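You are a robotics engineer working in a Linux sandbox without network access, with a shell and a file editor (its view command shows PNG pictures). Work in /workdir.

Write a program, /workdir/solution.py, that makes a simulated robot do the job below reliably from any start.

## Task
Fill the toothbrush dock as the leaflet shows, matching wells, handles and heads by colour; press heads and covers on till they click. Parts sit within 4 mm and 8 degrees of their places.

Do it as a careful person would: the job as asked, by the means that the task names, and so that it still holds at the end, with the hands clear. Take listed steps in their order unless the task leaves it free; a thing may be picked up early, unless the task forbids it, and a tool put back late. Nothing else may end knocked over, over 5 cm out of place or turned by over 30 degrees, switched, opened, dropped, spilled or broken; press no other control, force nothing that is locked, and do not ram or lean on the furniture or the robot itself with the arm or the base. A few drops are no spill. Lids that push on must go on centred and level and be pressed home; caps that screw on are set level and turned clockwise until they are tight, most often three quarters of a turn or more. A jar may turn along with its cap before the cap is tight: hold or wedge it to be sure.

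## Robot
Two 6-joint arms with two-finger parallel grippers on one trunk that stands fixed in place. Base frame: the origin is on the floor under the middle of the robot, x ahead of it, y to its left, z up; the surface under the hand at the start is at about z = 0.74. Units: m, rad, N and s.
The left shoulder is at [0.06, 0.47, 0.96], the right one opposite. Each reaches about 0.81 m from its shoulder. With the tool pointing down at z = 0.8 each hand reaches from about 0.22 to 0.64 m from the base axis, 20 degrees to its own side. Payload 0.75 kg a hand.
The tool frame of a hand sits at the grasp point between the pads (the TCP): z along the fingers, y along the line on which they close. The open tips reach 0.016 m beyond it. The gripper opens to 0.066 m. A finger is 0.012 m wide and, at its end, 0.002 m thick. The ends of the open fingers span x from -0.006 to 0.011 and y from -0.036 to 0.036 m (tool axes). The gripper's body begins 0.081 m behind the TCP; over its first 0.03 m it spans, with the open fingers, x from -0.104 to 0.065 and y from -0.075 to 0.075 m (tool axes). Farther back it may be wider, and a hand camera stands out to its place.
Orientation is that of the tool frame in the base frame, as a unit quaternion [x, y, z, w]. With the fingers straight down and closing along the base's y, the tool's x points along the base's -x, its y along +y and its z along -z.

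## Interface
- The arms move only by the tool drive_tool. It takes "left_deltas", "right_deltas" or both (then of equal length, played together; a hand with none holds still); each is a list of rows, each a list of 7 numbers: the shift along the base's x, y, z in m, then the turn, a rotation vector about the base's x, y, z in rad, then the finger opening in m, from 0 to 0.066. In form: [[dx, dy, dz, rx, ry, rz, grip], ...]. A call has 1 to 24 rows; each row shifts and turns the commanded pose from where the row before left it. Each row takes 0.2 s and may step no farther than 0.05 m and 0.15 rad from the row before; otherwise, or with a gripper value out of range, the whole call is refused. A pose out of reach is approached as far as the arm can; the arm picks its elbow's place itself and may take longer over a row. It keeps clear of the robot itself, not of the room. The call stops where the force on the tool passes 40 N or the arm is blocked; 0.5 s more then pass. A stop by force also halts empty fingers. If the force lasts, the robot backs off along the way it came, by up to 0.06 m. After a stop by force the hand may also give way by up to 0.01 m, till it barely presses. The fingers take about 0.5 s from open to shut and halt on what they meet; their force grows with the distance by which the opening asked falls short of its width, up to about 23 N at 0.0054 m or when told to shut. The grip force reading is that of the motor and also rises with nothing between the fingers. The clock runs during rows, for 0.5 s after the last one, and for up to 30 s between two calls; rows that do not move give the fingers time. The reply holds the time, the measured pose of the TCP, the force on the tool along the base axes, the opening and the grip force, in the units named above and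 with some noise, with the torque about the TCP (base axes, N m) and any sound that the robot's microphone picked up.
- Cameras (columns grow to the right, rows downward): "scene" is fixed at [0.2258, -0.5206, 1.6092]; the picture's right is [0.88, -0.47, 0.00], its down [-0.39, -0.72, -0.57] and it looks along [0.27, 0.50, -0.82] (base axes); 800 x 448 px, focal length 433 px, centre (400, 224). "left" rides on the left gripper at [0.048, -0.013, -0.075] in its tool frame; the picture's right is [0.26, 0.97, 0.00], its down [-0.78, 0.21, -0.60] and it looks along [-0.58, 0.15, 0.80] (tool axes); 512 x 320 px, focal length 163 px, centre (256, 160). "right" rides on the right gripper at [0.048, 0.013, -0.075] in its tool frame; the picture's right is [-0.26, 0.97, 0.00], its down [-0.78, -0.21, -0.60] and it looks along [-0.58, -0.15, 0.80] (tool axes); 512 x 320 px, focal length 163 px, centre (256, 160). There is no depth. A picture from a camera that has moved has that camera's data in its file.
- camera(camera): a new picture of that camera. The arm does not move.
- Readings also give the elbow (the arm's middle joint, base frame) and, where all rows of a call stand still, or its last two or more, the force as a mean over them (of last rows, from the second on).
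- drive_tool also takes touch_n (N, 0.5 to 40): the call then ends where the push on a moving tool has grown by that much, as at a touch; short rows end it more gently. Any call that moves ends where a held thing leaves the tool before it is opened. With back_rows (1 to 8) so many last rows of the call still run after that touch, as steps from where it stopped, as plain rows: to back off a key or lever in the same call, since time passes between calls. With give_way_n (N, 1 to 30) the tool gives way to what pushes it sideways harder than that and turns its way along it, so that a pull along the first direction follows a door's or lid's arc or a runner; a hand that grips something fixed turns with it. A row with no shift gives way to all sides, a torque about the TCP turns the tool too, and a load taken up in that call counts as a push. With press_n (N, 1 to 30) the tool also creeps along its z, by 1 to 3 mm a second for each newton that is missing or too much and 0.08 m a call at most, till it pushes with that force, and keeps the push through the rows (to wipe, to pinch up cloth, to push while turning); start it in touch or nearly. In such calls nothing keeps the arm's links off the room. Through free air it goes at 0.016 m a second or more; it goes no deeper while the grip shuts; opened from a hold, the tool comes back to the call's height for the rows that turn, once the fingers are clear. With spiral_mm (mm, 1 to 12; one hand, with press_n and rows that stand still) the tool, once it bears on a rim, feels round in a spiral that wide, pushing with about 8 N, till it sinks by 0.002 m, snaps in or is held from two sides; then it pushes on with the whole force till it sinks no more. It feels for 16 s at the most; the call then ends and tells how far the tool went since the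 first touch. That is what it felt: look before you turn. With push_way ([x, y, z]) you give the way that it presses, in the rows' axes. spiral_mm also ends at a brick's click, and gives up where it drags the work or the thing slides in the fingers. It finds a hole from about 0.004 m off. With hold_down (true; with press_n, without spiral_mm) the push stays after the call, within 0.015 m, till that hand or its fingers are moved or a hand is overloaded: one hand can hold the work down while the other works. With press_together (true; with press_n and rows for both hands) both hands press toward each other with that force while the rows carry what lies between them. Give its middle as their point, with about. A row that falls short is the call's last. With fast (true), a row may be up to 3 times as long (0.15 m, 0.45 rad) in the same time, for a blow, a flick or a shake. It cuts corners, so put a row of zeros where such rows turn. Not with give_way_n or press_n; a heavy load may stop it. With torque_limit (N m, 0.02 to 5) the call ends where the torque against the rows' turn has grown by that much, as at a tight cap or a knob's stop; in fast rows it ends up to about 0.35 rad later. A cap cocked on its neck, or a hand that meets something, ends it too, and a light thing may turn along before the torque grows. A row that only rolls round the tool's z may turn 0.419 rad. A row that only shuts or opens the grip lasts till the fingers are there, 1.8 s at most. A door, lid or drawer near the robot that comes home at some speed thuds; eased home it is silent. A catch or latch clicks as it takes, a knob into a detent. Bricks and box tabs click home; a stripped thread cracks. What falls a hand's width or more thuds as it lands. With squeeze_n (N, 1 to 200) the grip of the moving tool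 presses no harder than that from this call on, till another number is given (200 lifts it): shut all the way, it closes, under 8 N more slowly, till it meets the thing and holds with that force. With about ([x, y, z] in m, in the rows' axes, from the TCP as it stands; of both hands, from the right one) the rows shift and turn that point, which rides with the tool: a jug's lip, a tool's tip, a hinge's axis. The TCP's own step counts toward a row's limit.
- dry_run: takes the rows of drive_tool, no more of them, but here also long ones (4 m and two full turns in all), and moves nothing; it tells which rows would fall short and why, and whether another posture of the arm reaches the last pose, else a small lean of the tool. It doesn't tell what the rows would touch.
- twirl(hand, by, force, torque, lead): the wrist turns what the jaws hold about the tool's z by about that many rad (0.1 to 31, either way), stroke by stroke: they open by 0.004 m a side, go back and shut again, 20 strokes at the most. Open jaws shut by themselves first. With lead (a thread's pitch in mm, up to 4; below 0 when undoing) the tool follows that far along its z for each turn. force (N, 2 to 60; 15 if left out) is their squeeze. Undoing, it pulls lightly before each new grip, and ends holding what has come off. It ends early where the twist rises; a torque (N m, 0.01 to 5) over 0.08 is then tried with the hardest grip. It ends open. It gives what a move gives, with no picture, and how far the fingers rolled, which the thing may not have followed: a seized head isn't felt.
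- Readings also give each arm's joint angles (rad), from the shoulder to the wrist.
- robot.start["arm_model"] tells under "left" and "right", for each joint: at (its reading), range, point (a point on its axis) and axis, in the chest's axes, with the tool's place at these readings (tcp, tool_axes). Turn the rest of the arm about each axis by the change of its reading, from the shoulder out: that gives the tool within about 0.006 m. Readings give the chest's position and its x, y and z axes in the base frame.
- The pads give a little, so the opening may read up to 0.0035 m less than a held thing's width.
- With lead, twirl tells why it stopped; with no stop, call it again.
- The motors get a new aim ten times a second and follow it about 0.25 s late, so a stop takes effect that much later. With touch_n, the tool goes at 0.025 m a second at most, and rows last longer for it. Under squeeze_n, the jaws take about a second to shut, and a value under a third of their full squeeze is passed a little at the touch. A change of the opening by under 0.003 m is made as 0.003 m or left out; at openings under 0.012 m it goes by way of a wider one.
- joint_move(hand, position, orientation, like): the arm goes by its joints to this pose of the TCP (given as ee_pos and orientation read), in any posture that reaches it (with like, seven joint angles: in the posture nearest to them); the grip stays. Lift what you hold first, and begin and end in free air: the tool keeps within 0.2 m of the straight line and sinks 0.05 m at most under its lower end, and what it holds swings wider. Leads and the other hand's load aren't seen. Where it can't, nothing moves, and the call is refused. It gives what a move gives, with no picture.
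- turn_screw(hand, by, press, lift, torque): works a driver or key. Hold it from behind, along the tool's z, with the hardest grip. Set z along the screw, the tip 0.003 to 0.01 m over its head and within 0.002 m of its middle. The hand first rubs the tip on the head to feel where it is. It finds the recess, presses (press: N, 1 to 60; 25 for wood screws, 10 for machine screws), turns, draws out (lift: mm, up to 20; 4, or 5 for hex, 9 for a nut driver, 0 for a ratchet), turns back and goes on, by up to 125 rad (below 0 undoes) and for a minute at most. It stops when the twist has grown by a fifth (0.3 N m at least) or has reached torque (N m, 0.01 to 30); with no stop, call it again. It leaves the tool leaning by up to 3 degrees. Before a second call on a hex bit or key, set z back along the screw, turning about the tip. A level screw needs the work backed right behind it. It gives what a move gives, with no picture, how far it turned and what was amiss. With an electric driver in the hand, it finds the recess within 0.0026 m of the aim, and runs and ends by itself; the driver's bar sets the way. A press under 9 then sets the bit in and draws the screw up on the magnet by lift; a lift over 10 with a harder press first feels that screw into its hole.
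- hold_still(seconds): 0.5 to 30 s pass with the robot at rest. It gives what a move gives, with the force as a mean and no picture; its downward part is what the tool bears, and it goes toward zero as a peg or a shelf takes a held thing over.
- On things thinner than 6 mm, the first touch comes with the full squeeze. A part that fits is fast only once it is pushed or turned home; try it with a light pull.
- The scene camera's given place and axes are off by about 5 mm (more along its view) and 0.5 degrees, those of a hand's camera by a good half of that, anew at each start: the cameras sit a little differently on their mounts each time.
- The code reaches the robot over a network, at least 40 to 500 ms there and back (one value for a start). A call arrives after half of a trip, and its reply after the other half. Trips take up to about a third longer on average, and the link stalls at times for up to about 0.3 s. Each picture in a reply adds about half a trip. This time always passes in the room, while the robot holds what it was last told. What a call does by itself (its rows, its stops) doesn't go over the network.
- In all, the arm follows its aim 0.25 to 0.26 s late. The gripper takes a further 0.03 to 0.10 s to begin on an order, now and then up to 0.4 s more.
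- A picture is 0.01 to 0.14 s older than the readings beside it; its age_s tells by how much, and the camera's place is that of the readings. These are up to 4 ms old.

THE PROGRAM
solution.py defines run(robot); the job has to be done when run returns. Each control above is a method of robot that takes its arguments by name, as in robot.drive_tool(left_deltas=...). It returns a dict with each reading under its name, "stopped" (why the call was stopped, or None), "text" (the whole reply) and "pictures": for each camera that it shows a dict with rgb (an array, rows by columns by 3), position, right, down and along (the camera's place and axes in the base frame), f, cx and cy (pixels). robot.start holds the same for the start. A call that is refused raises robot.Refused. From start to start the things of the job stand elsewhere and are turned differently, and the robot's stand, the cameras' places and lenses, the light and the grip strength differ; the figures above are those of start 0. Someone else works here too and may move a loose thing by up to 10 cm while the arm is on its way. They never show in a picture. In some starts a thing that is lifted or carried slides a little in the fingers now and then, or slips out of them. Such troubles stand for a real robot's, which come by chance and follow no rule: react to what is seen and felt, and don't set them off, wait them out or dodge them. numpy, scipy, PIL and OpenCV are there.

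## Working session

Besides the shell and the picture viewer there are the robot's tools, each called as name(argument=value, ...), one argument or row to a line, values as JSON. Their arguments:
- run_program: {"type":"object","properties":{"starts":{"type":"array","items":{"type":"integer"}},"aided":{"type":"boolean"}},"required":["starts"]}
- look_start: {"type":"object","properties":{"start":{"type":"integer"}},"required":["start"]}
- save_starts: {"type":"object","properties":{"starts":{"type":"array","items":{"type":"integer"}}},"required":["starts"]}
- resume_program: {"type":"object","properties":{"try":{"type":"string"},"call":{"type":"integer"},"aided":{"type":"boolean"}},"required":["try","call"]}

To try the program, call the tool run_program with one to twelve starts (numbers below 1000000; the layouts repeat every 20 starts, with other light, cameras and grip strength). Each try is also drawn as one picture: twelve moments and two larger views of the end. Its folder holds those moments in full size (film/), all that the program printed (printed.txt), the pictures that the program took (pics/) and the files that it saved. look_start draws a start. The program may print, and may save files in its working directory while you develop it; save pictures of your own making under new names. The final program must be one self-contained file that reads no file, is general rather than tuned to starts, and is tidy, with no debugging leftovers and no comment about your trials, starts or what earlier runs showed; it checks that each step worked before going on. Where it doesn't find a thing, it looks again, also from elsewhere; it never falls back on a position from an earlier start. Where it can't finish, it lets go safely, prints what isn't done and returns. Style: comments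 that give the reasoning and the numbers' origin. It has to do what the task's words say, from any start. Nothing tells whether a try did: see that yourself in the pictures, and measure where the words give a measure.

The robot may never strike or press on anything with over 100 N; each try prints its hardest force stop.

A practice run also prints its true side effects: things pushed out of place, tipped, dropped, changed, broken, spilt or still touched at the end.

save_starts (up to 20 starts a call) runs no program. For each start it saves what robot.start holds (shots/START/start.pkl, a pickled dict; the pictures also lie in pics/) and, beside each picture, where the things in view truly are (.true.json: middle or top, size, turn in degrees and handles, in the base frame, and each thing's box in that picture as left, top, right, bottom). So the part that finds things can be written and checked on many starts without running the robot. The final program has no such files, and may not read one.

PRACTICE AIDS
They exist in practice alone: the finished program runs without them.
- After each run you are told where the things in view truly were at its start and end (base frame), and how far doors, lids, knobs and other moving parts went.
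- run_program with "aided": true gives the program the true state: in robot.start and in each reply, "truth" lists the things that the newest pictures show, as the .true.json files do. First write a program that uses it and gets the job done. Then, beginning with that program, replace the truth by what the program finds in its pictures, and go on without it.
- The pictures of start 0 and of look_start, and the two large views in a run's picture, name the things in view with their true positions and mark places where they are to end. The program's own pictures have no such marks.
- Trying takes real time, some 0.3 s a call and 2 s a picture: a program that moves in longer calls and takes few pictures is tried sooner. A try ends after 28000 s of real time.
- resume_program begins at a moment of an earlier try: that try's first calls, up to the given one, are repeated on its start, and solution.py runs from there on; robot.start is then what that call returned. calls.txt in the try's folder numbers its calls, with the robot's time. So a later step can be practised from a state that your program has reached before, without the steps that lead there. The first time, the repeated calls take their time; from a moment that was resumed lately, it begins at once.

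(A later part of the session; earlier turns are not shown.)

```bash
cd /workdir; cat src/a_geometry.py src/b_things.py
```

```text
"""Fill the toothbrush dock: handles, then heads, then covers, then the pump.

The arms' readings are off by millimetres and degrees, so nothing is placed by them alone. One Kalman filter holds the
errors of both arms and all cameras together with the pose of every thing, and each picture refines it by the outlines
that it shows. Each part is looked at again before it is taken, before it is set in, and after it is let go.
Lengths are in m and angles in rad, unless a table says mm or degrees.
"""
import collections
import contextlib
import functools
import itertools

import cv2
import numpy as np
from scipy import linalg, ndimage, spatial
from scipy.sparse import csgraph
from scipy.spatial.transform import Rotation

MM = 0.001
DEG = np.pi / 180
TABLE = 0.74
EYE = np.eye(3)
UP = EYE[2]
dbg = say = lambda *a: None  #dev


class Trouble(Exception):
    """A step did not work out; whoever catches this looks again and plans anew."""


# ---------------------------------------------------------------- geometry

def turn(vector):
    return Rotation.from_rotvec(vector).as_matrix()


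def turn_vector(matrix):
    return Rotation.from_matrix(matrix).as_rotvec()


def about(axis, angle):
    """Rotation about coordinate axis 0, 1 or 2; an array of angles gives an array of matrices."""
    cos, sin = np.cos(angle), np.sin(angle)
    i, j = (axis + 1) % 3, (axis + 2) % 3
    matrix = np.zeros(np.shape(angle) + (3, 3))
    matrix[..., axis, axis] = 1
    matrix[..., i, i] = matrix[..., j, j] = cos
    matrix[..., j, i], matrix[..., i, j] = sin, -sin
    return matrix


def unit(vector):
    return vector / (np.linalg.norm(vector, axis=-1, keepdims=True) + 1e-12)


def swing(start, end):
    """The shortest rotation that takes one direction to another."""
    normal = np.cross(start, end)
    return turn(unit(normal) * np.arctan2(np.linalg.norm(normal), start @ end))


def frame_along(axis):
    """Some axes whose z is this one."""
    return about(2, np.arctan2(axis[..., 1], axis[..., 0])) @ about(1, np.arccos(np.clip(axis[..., 2], -1, 1)))


def angle_between(one, other):
    return np.arccos(np.clip(one @ other, -1, 1))


def twists(point, axes):
    """6 x 6: the motions (speed at the base origin, spin) of shifts along three axes and of turns about them."""
    return np.block([[axes, np.cross(point, axes.T).T], [np.zeros((3, 3)), axes]])


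# ---------------------------------------------------------------- kinematics

# The arm as robot.start["arm_model"] describes it: waist, shoulder, elbow and a spherical wrist. The right arm mirrors
# the left. The elbow reads STRAIGHT when it is stretched. The model's third joint never moves and is left out.
SIDE = {"left": -1, "right": 1}
OTHER = {"left": "right", "right": "left"}
SHOULDER = {hand: np.array([0.06, -0.47 * side, 0.96]) for hand, side in SIDE.items()}
UPPER_ARM, FOREARM, HAND, STRAIGHT = 0.3058, 0.3, 0.2, 0.196
JOINT_LOW = np.array([-3.054, -1.815, 0.035, -3.054, -1.833, -3.054])
JOINT_HIGH = np.array([3.054, 1.222, 3.107, 3.054, 2.199, 3.054])
FLANGE = about(1, np.pi / 2)
OPEN = 0.066


def chain(hand, q):
    """Tool position and axes, and a point on and the direction of each joint's axis; q may hold many postures."""
    side, q = SIDE[hand], np.moveaxis(q, -1, 0)
    waist = about(2, side * q[0])
    elbow = SHOULDER[hand] + UPPER_ARM * (waist @ about(1, q[1] + STRAIGHT - np.pi / 2))[..., 0]
    fore = waist @ about(1, q[1] + q[2] - np.pi / 2)
    wrist = elbow + FOREARM * fore[..., 0]
    palm = fore @ about(0, side * q[3]) @ about(1, q[4])
    axes = palm @ about(0, side * q[5]) @ FLANGE
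    shoulder = np.broadcast_to(SHOULDER[hand], elbow.shape)
    points = np.stack([shoulder, shoulder, elbow, wrist, wrist, wrist], -2)
    ways = np.stack([side * waist[..., 2], waist[..., 1], waist[..., 1], side * fore[..., 0], palm[..., 1],
                     side * palm[..., 0]], -2)
    return wrist + HAND * axes[..., 2], axes, points, ways


def jacobian(hand, q):
    """6 x 6: how the tool shifts and turns with each joint."""
    position, _, points, ways = chain(hand, q)
    return np.vstack([np.cross(ways, position - points).T, ways.T])


def solve_joints(hand, position, axes, like=None):
    """Elbow-up joint angles for one pose or many; NaN where out of reach. Of the wrist's two postures it takes the
    one nearer to `like`, or else the one with less roll of the forearm."""
    side = SIDE[hand]
    reach = position - HAND * axes[..., 2] - SHOULDER[hand]
    cos = ((reach ** 2).sum(-1) - UPPER_ARM ** 2 - FOREARM ** 2) / (2 * UPPER_ARM * FOREARM)
    bend = np.arccos(np.where(np.abs(cos) < 1, cos, np.nan))
    rise = (np.arctan2(reach[..., 2], np.hypot(reach[..., 0], reach[..., 1]))
            + np.arctan2(FOREARM * np.sin(bend), UPPER_ARM + FOREARM * np.cos(bend)))
    heading = np.arctan2(reach[..., 1], reach[..., 0])
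    rest = np.swapaxes(about(2, heading) @ about(1, bend - rise), -1, -2) @ axes @ FLANGE.T
    q = np.stack([side * heading, np.pi / 2 - STRAIGHT - rise, bend + STRAIGHT,
                  side * np.arctan2(rest[..., 1, 0], -rest[..., 2, 0]), np.arccos(np.clip(rest[..., 0, 0], -1, 1)),
                  side * np.arctan2(rest[..., 0, 1], rest[..., 0, 2])], -1)
    flipped = q * [1, 1, 1, 1, -1, 1] - np.sign(q) * [0, 0, 0, np.pi, 0, np.pi]
    like = np.zeros(6) if like is None else like
    cost = [np.abs(option - like)[..., 3::2] @ [[4], [1]] for option in (q, flipped)]
    return np.where(cost[0] <= cost[1], q, flipped)


def refine_joints(hand, q, position, axes, doubt):
    """The joint readings are coarse (0.8 mm at the tool), so they are fitted to a finer reading of the tool's pose.
    `doubt` is that of the joints, the position and the axes."""
    guess = q
    for _ in range(2):
        at, turned = chain(hand, q)[:2]
        scale = np.repeat(doubt[1:], 3)
        rows = np.vstack([jacobian(hand, q) / scale[:, None], np.eye(6) / doubt[0]])
        miss = np.r_[np.r_[position - at, turn_vector(axes @ turned.T)] / scale, (guess - q) / doubt[0]]
        q = q + np.linalg.lstsq(rows, miss, rcond=None)[0]
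    return q


def tool_axes(heading, tilt):
    """Fingers tilted from straight down toward a heading, closing level, with the camera on the lower side."""
    return about(2, heading) @ about(1, np.pi - tilt)


def camera_mount(hand):
    """Place and axes (right, down, along) of a hand's camera in its tool frame: the task's figures, to more digits."""
    side = SIDE[hand]
    along = unit(np.array([-0.5771, -0.1529 * side, 0.8022]))
    right = unit(np.cross(UP, along)) * -1
    return np.array([0.0484, 0.013 * side, -0.0748]), np.stack([right, np.cross(along, right), along], 1)
# ---------------------------------------------------------------- the things

COLOURS = ("blue", "pink", "green", "yellow")

# Profiles of the round parts as measured in close pictures: height (mm), radius (mm), and the look of the stretch that
# begins there. "own" is the part's colour; None has no look that could be told from a background.
PROFILES = {
    "handle": [(0, 0, "own"), (0, 13.15, "own"), (48, 13.5, "own"), (111.7, 12.35, "own"), (111.7, 9.8, "white"),
               (120.5, 9.6, "white"), (120.5, 2, None), (139, 2, None), (139, 0, None)],
    "head": [(0, 0, "own"), (0, 7.3, "own"), (19.5, 7.4, "own"), (29, 5.25, "own"), (38, 3.8, None), (48, 3.6, None),
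             (48, 7, None), (68, 7, None), (68, 0, None)],
    "cover": [(0, 0, "white"), (0, 13, "white"), (9, 13, "white"), (9, 12.4, "clear"), (82, 11.3, "clear"),
              (84, 9.5, "clear"), (84, 0, None)],
    "pump": [(0, 0, "pale"), (0, 17, "pale"), (20, 17, "red"), (34, 17, None), (46, 17, "pale"), (98, 17, "pale"),
             (104, 14, "pale"), (104, 11.8, "red"), (122, 11.8, "red"), (126, 9, "red"), (126, 0, None)],
}
# Length, width, height and look of the dock and of the two boards that the parts come on.
BOXES = {"dock": (0.3, 0.08, 0.036, None), "board": (0.2, 0.13, 0.008, "wood")}
# The wells' middles along the dock, the ring painted round the coloured ones (outer, inner radius), and their depth.
WELLS = np.array([-115, -60, -5, 50, 112]) * MM
RING = (23.6 * MM, 16.45 * MM)
WELL_DEPTH = 0.024
# Corners of a finger in the tool frame, y counted from its pad; fitted to the hand cameras' pictures. Each edge is
# (corner, corner, the share of it that is straight, a corner on its inner side).
FINGER_CORNERS = np.array([[9.63, 0.11, 15.71], [-1.47, 0.04, 15.65], [-26.56, 6.96, -54.04], [8.78, 2.65, 13.5],
                           [15.25, 19.1, -20.61]]) * MM
FINGER_EDGES = ((0, 1, np.linspace(0.3, 0.7, 3), 4), (1, 2, np.linspace(0.06, 0.75, 12), 4),
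                (3, 4, np.linspace(0.06, 0.6, 10), 2))


class Lathe:
    """A round surface about the z axis through `centre`."""
    CIRCLE = np.c_[np.cos(np.arange(28) * np.pi / 14), np.sin(np.arange(28) * np.pi / 14), np.zeros(28)]

    def __init__(self, profile, colour=None, centre=(0, 0, 0)):
        self.z, self.r = np.array([node[:2] for node in profile]).T * MM
        self.looks = [colour if node[2] == "own" else node[2] for node in profile]
        self.normals = unit(np.c_[np.diff(self.z), -np.diff(self.r)])
        self.centre = np.array(centre)
        self.cones = [(self.z[i], self.r[i], self.z[i + 1], self.r[i + 1]) for i in range(len(profile) - 1)
                      if self.z[i + 1] > self.z[i]]
        self.corners = np.concatenate([self.CIRCLE[::2] * r + UP * z for z, r in zip(self.z, self.r)])

    def outline(self, eye):
        """Yields (points, tangents, outward ways, look inside) of each edge that faces the eye."""
        eye = eye - self.centre
        for edge in itertools.chain(self.flanks(eye), self.rims(eye)):
            if edge[3] and len(edge[0]):
                yield (edge[0] + self.centre,) + edge[1:]

    def flanks(self, eye):
        for i in np.nonzero(np.diff(self.z) > 4 * MM)[0]:
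            length = self.z[i + 1] - self.z[i]
            slope = (self.r[i + 1] - self.r[i]) / length
            grazing = (self.r[i] + slope * (eye[2] - self.z[i])) / np.hypot(*eye[:2])
            if abs(grazing) < 0.9:
                count = int(np.clip(length / (2.5 * MM), 3, 20))
                rise = np.tile((np.arange(count) + 0.7) / (count + 0.4), 2)[:, None] * length
                angle = np.repeat(np.arctan2(eye[1], eye[0]) + np.array([1, -1]) * np.arccos(grazing), count)
                out = np.c_[np.cos(angle), np.sin(angle), 0 * angle]
                yield out * (self.r[i] + slope * rise) + UP * (self.z[i] + rise), out * slope + UP, out, self.looks[i]

    def rims(self, eye):
        out = self.CIRCLE
        for i in range(1, len(self.z) - 1):
            points, tangents = out * self.r[i] + UP * self.z[i], np.cross(UP, out)
            (r0, z0), (r1, z1) = self.normals[i - 1:i + 1]
            normals = [out * r0 + UP * z0, out * r1 + UP * z1]
            facing = [(unit(eye - points) * normal).sum(1) for normal in normals]
            looks = self.looks[i - 1:i + 1]
            if r0 * z1 - z0 * r1 > 0.05:
                for side in (0, 1):
                    keep = (facing[side] > 0.1) & (facing[1 - side] < 0)
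                    yield points[keep], tangents[keep], (normals[0] + normals[1])[keep], looks[side]
            if looks[0] != looks[1]:
                # Where two looks meet, the edge is sought by the one that is not white.
                side = int(looks[0] in ("white", "pale", None))
                way = (out * -z1 + UP * r1) * -1 if side else out * -z0 + UP * r0
                keep = (facing[side] > 0.15) & (facing[1 - side] > 0)
                if looks[1 - side] or max(abs(z0), abs(z1)) > 0.5:
                    yield points[keep], tangents[keep], way[keep], looks[side]

    def hides(self, eye, points, slack):
        """Which points lie behind this solid, thinned by `slack`, as seen from the eye."""
        eye, rays = eye - self.centre, points - eye
        rise = np.where(np.abs(rays[:, 2]) < 1e-9, 1e-9, rays[:, 2])
        flat, across = (rays[:, :2] ** 2).sum(1), rays[:, :2] @ eye[:2]
        hidden = np.zeros(len(points), bool)
        for z0, r0, z1, r1 in self.cones:
            ends = (z0 + slack - eye[2]) / rise, (z1 - slack - eye[2]) / rise
            first, last = np.maximum(np.minimum(*ends), 0), np.minimum(np.maximum(*ends), 0.997)
            slope = (r1 - r0) / (z1 - z0)
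            radius = r0 - slack + slope * (eye[2] - z0)
            a, b = flat - (slope * rise) ** 2, across - radius * slope * rise
            shares = np.stack([first, last, np.clip(-b / np.maximum(a, 1e-12), first, last)])
            hidden |= (last > first) & ((a * shares ** 2 + 2 * b * shares).min(0) + eye[:2] @ eye[:2] < radius ** 2)
        return hidden


class Box:
    """A box that stands on the origin."""

    def __init__(self, length, width, height, look):
        self.half, self.look = np.array([length, width, height]) / 2, look
        self.centre = UP * height / 2
        self.corners = self.centre + self.half * list(itertools.product(np.linspace(-1, 1, 11), (-1, 1), (-1, 1)))

    def outline(self, eye):
        eye = eye - self.centre
        for along, (one, other) in itertools.product((0, 1), itertools.product((-1, 1), repeat=2)):
            across = 1 - along
            if self.look and (one * eye[across] > self.half[across]) != (other * eye[2] > self.half[2]):
                out = one * EYE[across] + other * UP
                points = self.centre + self.half * (out + np.outer(np.linspace(-0.9, 0.9, 14), EYE[along]))
                yield points, np.tile(EYE[along], (14, 1)), np.tile(out, (14, 1)), self.look

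    def hides(self, eye, points, slack):
        rays = points - eye
        rays = np.where(np.abs(rays) < 1e-9, 1e-9, rays)
        ends = [(self.centre + sign * (self.half - slack) - eye) / rays for sign in (-1, 1)]
        return np.maximum(np.minimum(*ends).max(1), 0) < np.minimum(np.maximum(*ends).min(1), 0.997)


def finger_outline(width):
    for mirror in (1, -1):
        corners = (FINGER_CORNERS + [0, width / 2, 0]) * [1, mirror, 1]
        for start, end, shares, inner in FINGER_EDGES:
            points = corners[start] + np.outer(shares, corners[end] - corners[start])
            yield points, np.tile(corners[end] - corners[start], (len(shares), 1)), points - corners[inner], "dark"


class Thing:
    """Its origin is the middle of its foot (a cover's open end) and its z axis points to its top. The pose is in the
    base frame, or in the tool frame while a hand holds it. The dock's `colour` lists those of its wells."""

    def __init__(self, kind, colour, position, axes):
        self.kind, self.colour, self.position, self.axes = kind, colour, np.array(position, float), axes
        self.hand = self.columns = self.doubt = self.seat = None
        self.pegs, self.lost = [], False
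        if kind in BOXES:
            self.solid = Box(*BOXES[kind])
        else:
            self.solid = Lathe(PROFILES[kind], colour)
            self.length, self.radius = self.solid.z.max(), self.solid.r.max()
        self.surfaces = [self.solid]
        if kind == "dock":
            outer, inner = np.array(RING) / MM
            ring = [(0, outer + 3, None), (0, outer, "own"), (0, inner, None), (-5, inner, None)]
            self.surfaces += [Lathe(ring, name, (x, 0, BOXES[kind][2])) for x, name in zip(WELLS, colour)]

    def __str__(self):
        return f"{self.colour} {self.kind}" if self.colour in COLOURS else self.kind


# ---------------------------------------------------------------- the robot's shape

# A finger's cross-sections in the tool frame (mm): z, x from and to, and y from and to, counted from its pad. The
# body is a set of balls (x, y, z, radius): rail, motor, wrist, the block on the -x side and the camera on the +x side.
# Both follow the task's spans and the pictures of one hand taken by the other.
FINGER_SECTIONS = np.array([[15.7, -1.5, 9.6, 0, 2], [3, -6, 11, 0, 7.7], [-20.6, -14.5, 16, 3, 19],
                            [-54, -27, 25, 7, 35], [-81, -30, 30, 7, 40]])
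BODY_BALLS = np.array([[x, y, -99, 21] for x in (-12, 12) for y in (-58, -29, 0, 29, 58)]
                      + [[0, 0, -130, 42], [0, 0, -165, 40], [0, 0, -200, 40], [-45, 0, -130, 27], [-82, -8, -102, 26],
                         [-82, 8, -102, 26], [-75, 0, -122, 28], [48, 0, -92, 22], [35, 0, -110, 22]]) * MM
ARM_RADIUS = 0.04
PADS = np.array([3.5, 0, 8.5]) * MM


def finger_balls():
    balls = []
    for z in (14.5, 11, 6, 0, -8, -18, -30, -45, -62):
        low, high, inner, outer = (np.interp(-z, -FINGER_SECTIONS[:, 0], column) for column in FINGER_SECTIONS.T[1:])
        radius = (outer - inner) / 2
        balls += [[x, inner + radius, z, radius] for x in np.linspace(low + radius, high - radius, 3)]
    return np.array(balls) * MM


FINGER_BALLS = np.vstack([finger_balls(), finger_balls() * [1, -1, 1, 1]])
# Where along the arm a ball lies, as shares of the shoulder, the upper arm's corner, the elbow and the wrist.
LINK_BALLS = np.array([np.roll([1 - step / count, step / count, 0, 0], link)
                       for link, count in enumerate((6, 2, 6)) for step in range(1, count + 1)])[:-1]


def hand_balls(hand, widths, load=None):
    """Centres in the tool frame, for n openings, and radii of balls that enclose a hand and what it holds."""
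    balls = [FINGER_BALLS, BODY_BALLS, [[48 * MM, 13 * MM * SIDE[hand], -80 * MM, 18 * MM]]]
    if load:
        heights = np.linspace(0.5 * load.radius, load.length - 0.5 * load.radius, 9)
        balls.append(np.c_[load.position + np.outer(heights, load.axes[:, 2]), np.full(9, load.radius)])
    balls = np.concatenate(balls)
    sides = np.sign(balls[:, 1]) * (np.arange(len(balls)) < len(FINGER_BALLS))
    return balls[:, :3] + np.multiply.outer(np.ravel(widths) / 2, np.outer(sides, EYE[1])), balls[:, 3]


def arm_balls(model, hand, q, widths, load=None):
    """Centres in the base frame, for n postures, and radii of balls that enclose a whole arm."""
    position, axes, points, ways = model.true_chain(hand, q)
    local, radii = hand_balls(hand, widths, load)
    # The upper arm is an L, whose corner lies 6 cm behind the elbow.
    corner = points[:, 2] + STRAIGHT * np.cross(points[:, 2] - points[:, 1], ways[:, 1])
    links = LINK_BALLS @ np.stack([points[:, 1], corner, points[:, 2], points[:, 3]], 1)
    centres = np.concatenate([links, position[:, None] + local @ np.swapaxes(axes, 1, 2)], 1)
    return centres, np.r_[np.full(len(LINK_BALLS), ARM_RADIUS), radii]


def behind(eye, points, centres, radii):
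    """Which points the balls hide from the eye. Those round the eye itself are the camera's own."""
    centres, radii = centres - eye, radii * (np.linalg.norm(centres - eye, axis=1) > radii + 5 * MM)
    along = unit(points - eye) @ centres.T
    nearest = np.clip(along, 0, np.linalg.norm(points - eye, axis=-1, keepdims=True))
    return ((centres ** 2).sum(1) - 2 * nearest * along + nearest ** 2 < radii ** 2).any(-1)
```

```bash
cd /workdir; cat src/c_vision.py
```

```text
# ---------------------------------------------------------------- pictures

def step(value, softness):
    return 1 / (1 + np.exp(-np.clip(value / softness, -30, 30)))


def tones(rgb):
    """Redness, blueness and brightness as logarithms, so that shade changes only the last."""
    red, green, blue = np.moveaxis(np.log(np.maximum(rgb, 0) + 0.04), -1, 0)
    return red - green, blue - green, (red + green + blue) / 3


# How much a pixel has each look, from its tones relative to the table's grey. The bounds lie midway between the
# measured tones of a look and those of its nearest neighbour (yellow and wood, pink and red, clear and table).
LOOKS = {
    "blue": lambda r, b, light: step(b - r - 0.27, 0.05) * step(b - 0.15, 0.04),
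    "pink": lambda r, b, light: step(r - 0.24, 0.04) * step(b + 0.08, 0.04) * step(0.85 - r + b, 0.06),
    "green": lambda r, b, light: step(-r - 0.15, 0.05) * step(-b - 0.15, 0.05),
    "yellow": lambda r, b, light: step(-b - 0.45 - 3 * np.maximum(r - 0.2, 0), 0.06) * step(r + 0.05, 0.05),
    "red": lambda r, b, light: step(r - b - 0.8, 0.06) * step(b + 0.35, 0.05),
    "wood": lambda r, b, light: step(r - 0.12, 0.04) * step(0.5 - r, 0.04) * step(-b - 0.2, 0.04),
    "white": lambda r, b, light: step(light + 0.7, 0.1) * step(0.3 - np.hypot(r - 0.08, b + 0.05), 0.04),
    "pale": lambda r, b, light: step(light + 1.35, 0.1) * step(0.3 - np.hypot(r - 0.05, b + 0.05), 0.04),
    "bright": lambda r, b, light: step(light - 0.05, 0.07) * step(0.3 - np.hypot(r - 0.08, b + 0.05), 0.04),
    "clear": lambda r, b, light: step(b - r - 0.06, 0.02) * step(0.27 - b + r, 0.05) * step(light + 0.8, 0.1),
    "grey": lambda r, b, light: (step(light + 1.05, 0.08) * step(-0.33 - light, 0.04)
                                 * step(0.15 - np.hypot(r, b), 0.03)),
    "dark": lambda r, b, light: step(-0.6 - light, 0.1) * step(0.3 - np.hypot(r, b), 0.05),
    "black": lambda r, b, light: step(-1.35 - light, 0.1) * step(0.3 - np.hypot(r, b), 0.05),
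}
GAMMA = 1.6


def given_pose(picture):
    axes = np.stack([picture["right"], picture["down"], picture["along"]], 1)
    return np.array(picture["position"]), turn(turn_vector(axes))


class View:
    """One picture, with the arms' joints and openings at its time. `position` and `axes` are the camera's pose: at
    first as given, then as the model has it."""

    def __init__(self, camera, picture, joints, widths, grey=None):
        self.camera, self.joints, self.widths = camera, dict(joints), dict(widths)
        self.rgb, self.focal = picture["rgb"], picture["f"]
        self.centre = np.array([picture["cx"], picture["cy"]]) - 0.5
        self.position, self.axes = self.given = given_pose(picture)
        self.grey = self.table_colour(grey)
        self.image = (self.rgb / self.grey).astype(np.float32)

    def table_colour(self, otherwise):
        """The colour of the lit table top, which takes out the camera's cast and the light's."""
        grid = np.mgrid[0.28:0.68:40j, -0.55:0.55:90j].reshape(2, -1).T
        pixels, seen = self.project(np.c_[grid, np.full(len(grid), TABLE)])
        colours = self.rgb[tuple(pixels[seen].astype(int).T[::-1])].astype(float)
        colours = colours[(colours.min(1) > 0.72 * colours.max(1)) & (colours.min(1) > 55)]
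        if len(colours) < 40:
            return np.full(3, 170.0) if otherwise is None else otherwise
        return np.median(colours[colours.sum(1) >= np.percentile(colours.sum(1), 40)], 0)

    def project(self, points, border=0):
        """Pixels of points in the base frame, and whether they lie in the picture."""
        local = (points - self.position) @ self.axes
        pixels = self.centre + self.focal * local[..., :2] / np.maximum(local[..., 2:], MM)
        size = np.array(self.rgb.shape[1::-1]) - 1
        return pixels, (local[..., 2] > 0.02) & ((pixels >= border) & (pixels <= size - border)).all(-1)

    def gradient(self, points, normals):
        """How far each point's pixel moves along its normal when the point moves along x, y and z."""
        local = (points - self.position) @ self.axes
        sloped = np.c_[normals, -(normals * local[:, :2]).sum(1) / local[:, 2]]
        return sloped @ self.axes.T * self.focal / local[:, 2:]

    def find_edges(self, pixels, normals, looks, reach):
        """Searches `reach` pixels to both sides of each point for a step from its look to something else. Gives the
        offset along the normal, whether a step was found, and whether the robot's black is in the way."""
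        offsets = np.arange(-2 * np.ceil(reach.max()) - 7, 2 * np.ceil(reach.max()) + 8) / 2
        line = pixels[:, None] + offsets[:, None] * normals[:, None]
        beside = normals[:, None, ::-1] * [-0.8, 0.8]
        colours = sum(cv2.remap(self.image, (line + k * beside).astype(np.float32), None, cv2.INTER_CUBIC,
                                borderMode=cv2.BORDER_REPLICATE) for k in (-1, 0, 1)) / 3
        shades = np.array(tones(colours))
        match = np.zeros(colours.shape[:2])
        for look in set(looks):
            match[looks == look] = LOOKS[look](*shades[:, looks == look])
        black = LOOKS["black"](*shades) * (looks != "dark")[:, None]

        def shifted(values, samples):
            return values[:, 5 + samples:len(offsets) - 5 + samples]

        # The lens blurs light, not the picture's gamma-coded values; in those a bright thing would seem swollen.
        light = np.maximum(colours, 0) ** GAMMA
        slope = np.linalg.norm(shifted(light, 1) - shifted(light, -1)
                               + (shifted(light, 2) - shifted(light, -2)) / 2, axis=2)
        inside = np.maximum(shifted(match, -3), shifted(match, -4))
        evidence = inside * (1 - np.minimum(shifted(match, 3), shifted(match, 4)))
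        # A clear cover takes on the colour of what lies behind it, but is always bluer than that.
        blue = shades[1] - shades[0]
        bluer = step(shifted(blue, -4) - shifted(blue, 4) - 0.05, 0.015) * step(0.5 - np.abs(shifted(blue, -4)), 0.05)
        # White is told from the table's grey only where it is the brighter.
        brighter = inside * step(shifted(shades[2], -3) - shifted(shades[2], 4) - 0.12, 0.03)
        evidence = np.where((looks == "white")[:, None], np.maximum(evidence, brighter), evidence)
        contrast = np.linalg.norm([shifted(shade, -3) - shifted(shade, 3) for shade in shades], axis=0)
        evidence = np.where((looks == "pale")[:, None], inside * step(contrast - 0.13, 0.03), evidence)
        evidence = np.where((looks == "clear")[:, None], bluer, evidence) * (1 - shifted(black, 4))
        offsets = offsets[6:-6]
        before, here, after = slope[:, :-2], slope[:, 1:-1], slope[:, 2:]
        near = np.exp(-0.5 * (offsets / reach[:, None]) ** 2) * (np.abs(offsets) <= reach[:, None])
        score = ((here >= before) & (here > after)) * evidence[:, 1:-1] * here ** 0.3 * near
        best = np.arange(len(pixels)), score.argmax(1)
        curve = np.minimum(before[best] - 2 * here[best] + after[best], -1e-9)
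        found = (score[best] > 0) & (evidence[:, 1:-1][best] > 0.35)
        middle = black.shape[1] // 2
        blocked = black[:, middle - 4:middle + 5].max(1) > 0.5
        return offsets[best[1]] + found * 0.25 * (before[best] - after[best]) / curve, found, blocked


# ---------------------------------------------------------------- the model

# Spread of each arm's errors: six joint zeros (the task's 2 to 6 degrees at the tool lie mostly in the wrist), the
# shift and tilt of its foot, and the shift and turn of its camera. Then the scene camera's shift and turn.
ARM_DOUBT = np.r_[0.02, 0.025, 0.025, 0.05, 0.04, 0.05, [4 * MM] * 3, 0.006, 0.006, [3 * MM] * 3, [0.004] * 3]
ERROR_DOUBT = np.r_[ARM_DOUBT, ARM_DOUBT, [7 * MM] * 3, [0.01] * 3]
CAMERA_COLUMNS = {"left": np.arange(17), "right": np.arange(17, 34), "scene": np.arange(34, 40)}
# An edge is found to 0.1 to 0.2 px, but neighbours err alike, so each counts for less. A whole edge may also seem
# swollen by blur, and a whole picture may be off by what the arm crept since it was taken.
EDGE_DOUBT, SWELL_DOUBT = 0.4, 0.25
PICTURE_DOUBT = np.r_[[0.12 * MM] * 3, [0.0005] * 3]


def unseen(fits, due):
    """Whether too little of a thing's outline was found for it to be there. Where a thing is, half or more of the
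    points that are due fit; up to a quarter may fit by chance where it is not."""
    return merit(fits, due) < -10


def merit(fits, due):
    """How many more points fit than would by chance."""
    return fits - 0.3 * due


def well_seen(fits, due):
    return fits > max(0.4 * due, 25)


class Edges:
    """The edge points of one view: `local` in the frame of their `owner`, the index of a thing (-1: the fingers), and
    the line in the picture (`normals`, `distance`) that each was found on."""

    def __init__(self, **columns):
        self.__dict__.update(columns)

    def only(self, keep):
        return Edges(**{name: values[keep] for name, values in self.__dict__.items()})


class Model:
    """Extended Kalman filter over the errors of arms and cameras and the poses of the things (six columns each)."""

    def __init__(self):
        self.errors, self.cov, self.things = 0 * ERROR_DOUBT, np.diag(ERROR_DOUBT ** 2), []

    def add(self, thing, doubt):
        thing.columns, thing.doubt = len(self.cov) + np.arange(6), doubt
        self.cov = np.pad(self.cov, (0, 6))
        self.things.append(thing)
        self.loosen(thing, doubt)
        return thing

    def remove(self, thing):
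        self.cov = np.delete(np.delete(self.cov, thing.columns, 0), thing.columns, 1)
        self.things.remove(thing)
        for index, other in enumerate(self.things):
            other.columns = len(self.errors) + 6 * index + np.arange(6)

    def loosen(self, thing, doubt):
        """Adds doubt about a thing's shifts and turns, in the frame that its pose is kept in. It turns about its foot
        or, if it is held, about the pads. Gives the changes of the estimate that the doubts stand for."""
        spread = np.zeros((len(self.cov), 6))
        spread[thing.columns] = twists(PADS - thing.position if thing.hand else np.zeros(3), EYE) * doubt
        self.cov = self.cov + spread @ spread.T
        return spread

    def forget(self, thing, which):
        """Makes some of a thing's six coordinates certain at their present values."""
        self.cov[thing.columns[which]] = self.cov[:, thing.columns[which]] = 0

    def true_chain(self, hand, q):
        """As chain(), but where the arm truly is at these readings."""
        errors = self.errors[CAMERA_COLUMNS[hand]]
        position, axes, points, ways = chain(hand, q + errors[:6])
        tilt = turn([*errors[9:11], 0])
        foot = SHOULDER[hand] + errors[6:9] - tilt @ SHOULDER[hand]
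        return foot + position @ tilt.T, tilt @ axes, foot + points @ tilt.T, ways @ tilt.T

    def joints_for(self, hand, position, axes, like=None):
        """The readings at which the tool truly has this pose."""
        errors = self.errors[CAMERA_COLUMNS[hand]]
        tilt = turn([*errors[9:11], 0])
        upright = SHOULDER[hand] + (position - SHOULDER[hand] - errors[6:9]) @ tilt
        return solve_joints(hand, upright, tilt.T @ axes, like) - errors[:6]

    def tool(self, hand, q):
        """Position, axes and twists (how it moves with each column) of a tool; pose() and aim() give the same."""
        position, axes, points, ways = self.true_chain(hand, q)
        motion = np.zeros((6, len(self.cov)))
        motion[:, CAMERA_COLUMNS[hand][:11]] = np.hstack([np.hstack([np.cross(points, ways), ways]).T,
                                                          twists(SHOULDER[hand], EYE)[:, :5]])
        return position, axes, motion

    def frame(self, hand, joints):
        return self.tool(hand, joints[hand]) if hand else (np.zeros(3), EYE, np.zeros((6, len(self.cov))))

    def pose(self, thing, joints):
        origin, axes, motion = self.frame(thing.hand, joints)
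        position = origin + axes @ thing.position
        motion[:, thing.columns] = twists(position, axes)
        return position, axes @ thing.axes, motion

    def aim(self, view):
        """Sets the view's camera pose from the present errors."""
        columns = CAMERA_COLUMNS[view.camera][-6:]
        hand = view.camera if view.camera in SIDE else None
        origin, axes, motion = self.frame(hand, view.joints)
        offset, mount = camera_mount(hand) if hand else view.given
        view.position = origin + axes @ (offset + self.errors[columns[:3]])
        view.axes = axes @ turn(self.errors[columns[3:]]) @ mount
        motion[:, columns] = twists(view.position, axes)
        return view.position, view.axes, motion

    def hand_over(self, thing, hand, joints):
        """From now on the thing rides with this hand, or with none."""
        position, axes, motion = self.pose(thing, joints)
        origin, frame, carried = self.frame(hand, joints)
        change = np.eye(len(self.cov))
        change[thing.columns] = np.linalg.solve(twists(position, frame), motion - carried)
        self.cov = change @ self.cov @ change.T
        thing.hand, thing.position, thing.axes = hand, (position - origin) @ frame, frame.T @ axes

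    def snapshot(self):
        return self.errors, [(thing.position, thing.axes) for thing in self.things]

    def restore(self, snapshot, change):
        self.errors = snapshot[0] + change[:len(self.errors)]
        for thing, (position, axes) in zip(self.things, snapshot[1]):
            thing.position = position + change[thing.columns[:3]]
            thing.axes = turn(change[thing.columns[3:]]) @ axes

    def poses(self, view):
        """The poses of all things at a view's time, and last that of the tool that the camera rides on."""
        own = view.camera if view.camera in SIDE else None
        return [self.pose(thing, view.joints) for thing in self.things] + [self.frame(own, view.joints)]

    def linearise(self, view, edges):
        """Each edge point's pixel, how it moves along its normal with each column, and how with the camera alone."""
        poses, camera = self.poses(view), self.aim(view)[2]
        points = np.zeros_like(edges.local)
        rows, jitter = np.zeros((len(points), len(self.cov))), np.zeros((len(points), 6))
        for owner in np.unique(edges.owner):
            mine, (position, axes, motion) = edges.owner == owner, poses[owner]
            points[mine] = position + edges.local[mine] @ axes.T
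            gradient = view.gradient(points[mine], edges.normals[mine])
            lever = np.c_[gradient, np.cross(points[mine], gradient)]
            rows[mine] = lever @ (motion - camera)
            if owner >= 0 and self.things[owner].hand != view.camera:
                jitter[mine] = lever @ twists(view.position, EYE)
        return view.project(points)[0], rows, jitter

    def hidden(self, view, points, poses, slack=0.4 * MM):
        """Which points an arm or a thing hides from the view."""
        hidden = np.zeros(len(points), bool)
        for hand in SIDE:
            centres, radii = arm_balls(self, hand, view.joints[hand][None], view.widths[hand])
            hidden |= behind(view.position, points, centres[0], radii)
        for thing, (position, axes, _) in zip(self.things, poses):
            hidden |= thing.solid.hides((view.position - position) @ axes, (points - position) @ axes, slack)
        return hidden

    def expect(self, view, only):
        """The edge points that the view should show, of all things or of those in `only`."""
        self.aim(view)
        poses, pieces = self.poses(view), []
        for owner, (thing, (position, axes, _)) in enumerate(zip(self.things, poses)):
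            if only is None or thing in only:
                eye = (view.position - position) @ axes
                pieces += [(owner, edge) for surface in thing.surfaces for edge in surface.outline(eye)]
        if view.widths.get(view.camera, 0) > OPEN - MM:
            pieces += [(-1, edge) for edge in finger_outline(view.widths[view.camera])]
        if not pieces:
            return None
        counts = [len(edge[0]) for _, edge in pieces]
        owner = np.repeat([index for index, _ in pieces], counts)
        local, tangents, outward = (np.concatenate([edge[k] for _, edge in pieces]) for k in range(3))
        axes = np.array([pose[1] for pose in poses])[owner]
        points = np.array([pose[0] for pose in poses])[owner] + np.einsum("nij,nj->ni", axes, local)
        pixels, seen = view.project(points, border=4)
        along, out = (view.project(points + 0.1 * MM * np.einsum("nij,nj->ni", axes, unit(way)))[0] - pixels
                      for way in (tangents, outward))
        normals = unit(along[:, ::-1] * [-1, 1])
        across = (normals * out).sum(1)
        # An edge is of no use where its samples crowd, or where 5 mm of the thing fill less than 1.5 pixels.
        seen &= (np.abs(across) > 0.03) & (np.linalg.norm(along, axis=1) > 0.02)
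        seen[seen] &= ~self.hidden(view, points[seen], poses) | (owner[seen] < 0)
        edges = Edges(owner=owner, local=local, normals=normals * np.sign(across)[:, None],
                      group=np.repeat(np.arange(len(pieces)), counts),
                      looks=np.repeat([edge[3] for _, edge in pieces], counts))
        return edges.only(seen) if seen.any() else None

    def measure(self, view, cov, limit, only):
        """Seeks each expected edge as far as its doubt goes, within `limit` pixels."""
        edges = self.expect(view, only)
        if edges is not None:
            pixels, rows, _ = self.linearise(view, edges)
            edges.reach = np.clip(2.5 * np.sqrt(np.abs((rows @ cov * rows).sum(1))), 2, limit)
            edges.offset, edges.found, edges.blocked = view.find_edges(pixels, edges.normals, edges.looks, edges.reach)
            edges.distance = (pixels * edges.normals).sum(1) + edges.offset
        return edges

    def measure_all(self, views, cov, limit, only=None):
        measured = [(view, self.measure(view, cov, limit, only)) for view in views]
        return [(view, edges) for view, edges in measured if edges is not None]

    def weigh(self, view, edges, change):
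        """What one view's edges add to the normal equations, with its swell and jitter eliminated."""
        pixels, rows, jitter = self.linearise(view, edges)
        miss = edges.distance - (pixels * edges.normals).sum(1)
        scale = np.maximum(edges.reach / 4, EDGE_DOUBT)
        weights = 1 / (scale ** 2 + miss ** 2)
        nuisance = np.c_[jitter * PICTURE_DOUBT, SWELL_DOUBT * (edges.group[:, None] == np.unique(edges.group))]
        both = np.c_[rows, miss + rows @ change]
        mixed = nuisance.T @ (both * weights[:, None])
        inner = nuisance.T @ (nuisance * weights[:, None]) + np.eye(nuisance.shape[1])
        return both.T @ (both * weights[:, None]) - mixed.T @ np.linalg.solve(inner, mixed)

    def support(self, measured):
        """For each thing, how many of its edge points fit, and how many should have."""
        counts = np.zeros((len(self.things) + 1, 2))
        for _, edges in measured:
            fits = edges.found & (np.abs(edges.offset) < 1)
            due = fits | ~edges.blocked & ~np.isin(edges.looks, ("white", "pale"))
            np.add.at(counts, edges.owner, np.c_[fits, due])
        return dict(zip(self.things, counts))

    def solve(self, measured, start, change):
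        """One Gauss-Newton step from the estimate `start` + `change`. Gives the new change and its covariance."""
        total = np.zeros((len(change) + 1,) * 2)
        for view, edges in measured:
            if len(edges.owner):
                total += self.weigh(view, edges, change)
        cov = np.linalg.solve(np.eye(len(change)) + self.cov @ total[:-1, :-1], self.cov)
        change = cov @ total[:-1, -1]
        self.restore(start, change)
        return change, (cov + cov.T) / 2

    def fit(self, views, limits, only, start, change):
        """Fits the things to the views from the estimate `start` + `change` on, searching less far in each round. A
        thing whose outline is not found is left as it was and does not sway the rest."""
        self.restore(start, change)
        for limit in (*limits, limits[-1]):
            measured = self.measure_all(views, self.cov, limit, only)
            support = self.support(measured)
            doubted = [index for index, (fits, due) in enumerate(support.values())
                       if limit == limits[-1] and fits < max(0.25 * due, 4)]
            measured = [(view, edges.only(edges.found & ~np.isin(edges.owner, doubted))) for view, edges in measured]
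            for _ in range(2):
                change, cov = self.solve(measured, start, change)
        return support, change, cov

    def update(self, views, limits, only=None, afresh=False):
        """Takes the views into the estimate and returns the support of each thing. With `afresh` all that earlier
        fits have told is dropped, except as a place to start from, so that no view counts twice."""
        start, change = self.snapshot(), np.zeros(len(self.cov))
        if afresh:
            change[:len(ERROR_DOUBT)] = self.errors
            start = 0 * ERROR_DOUBT, start[1]
            self.cov = np.diag(np.concatenate([ERROR_DOUBT, *(thing.doubt for thing in self.things)]) ** 2)
        support, _, self.cov = self.fit(views, limits, only, start, change)
        for view in views:
            self.aim(view)
        return support

    def worst_fit(self, views):
        """The share of the outlines that fit, in the view where it is least; one that shows little has no say."""
        counts = [sum(self.support([pair]).values()) for pair in self.measure_all(views, self.cov, 2)]
        return min((fits + 30) / (due + 30) for fits, due in counts)

    def calibrate(self, views):
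        """Fits arms and cameras afresh. Errors that cancel in most postures may leave one view some 10 pixels off, so
        the search goes that far, and twice. The faint covers would only mislead it."""
        for _ in range(2):
            self.update(views, (20, 14, 9, 5, 3, 2), [thing for thing in self.things if thing.kind != "cover"], True)

    def slides(self, views, thing):
        """The shifts along its own axis, three at most, at which a part's outline fits about as well as where it is, or
        better. Its flanks fit anywhere along it, so no fit would follow a slide of more than some 3 mm by itself."""
        position, shifts, scores = thing.position, np.arange(-60, 25, 2) * MM, []
        for shift in shifts:
            thing.position = position + shift * thing.axes[:, 2]
            scores.append(merit(*self.support(self.measure_all(views, 0 * self.cov, 2, [thing]))[thing]))
        thing.position, least = position, np.interp(0, shifts, scores) - 5
        peaks = np.maximum(ndimage.maximum_filter1d(scores, 3), least) == scores
        return [shifts[i] for i in np.argsort(scores)[::-1] if peaks[i] and abs(shifts[i]) > 3 * MM][:3]

    def pursue(self, views, thing, doubt, rng, rounds=5):
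        """As update(), for one part that may have moved farther than an edge can be told from its neighbours: the
        fit starts from several poses. One away from the expected pose has to be clearly better to be believed. A held
        part may also have swung far round between the pads, which is tried where nothing near fits well, or slid."""
        spread, start, trials = self.loosen(thing, doubt), self.snapshot(), []
        position, axes = thing.position, thing.axes

        def attempt(pose, size, handicap):
            self.restore(start, 0 * spread[:, 0])
            thing.position, thing.axes = pose
            support, _, cov = self.fit(views, (10, 5, 2), [thing], self.snapshot(), spread @ rng.normal(size=6) * size)
            if not trials or well_seen(*support[thing]):
                trials.append((merit(*support[thing]) - handicap, support[thing], self.snapshot(), cov))
            _, best, estimate, cov = max(trials, key=lambda trial: trial[0])
            self.restore(estimate, 0 * spread[:, 0])
            return best, cov

        guesses = [((position, axes), size, 5 * size) for size in np.repeat([0, 1, 2], [1, 6, 8])]
        guesses += [((PADS + swung @ (position - PADS), swung @ axes), 0, 15) for angle in range(10, 80, 7)
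                    for swung in about(1, np.array([angle, -angle]) * DEG) if thing.hand]
        for count, guess in enumerate(guesses):
            (fits, due), cov = attempt(*guess)
            if fits > max(0.8 - 0.02 * count, 0.55) * due + 5:
                break
        if thing.hand:
            for pose in [(thing.position + way * thing.axes[:, 2], thing.axes) for way in self.slides(views, thing)]:
                (fits, due), cov = attempt(pose, 0, 8)
        # The expected pose holds each fit back, so a part that has moved far is followed on from where it is now.
        slid = abs((thing.position - position) @ axes[:, 2])
        if rounds and (angle_between(axes[:, 2], thing.axes[:, 2]) > 3 * DEG or slid > 4 * MM):
            return self.pursue(views, thing, doubt, rng, rounds - 1)
        self.cov = cov
        return fits, due
```

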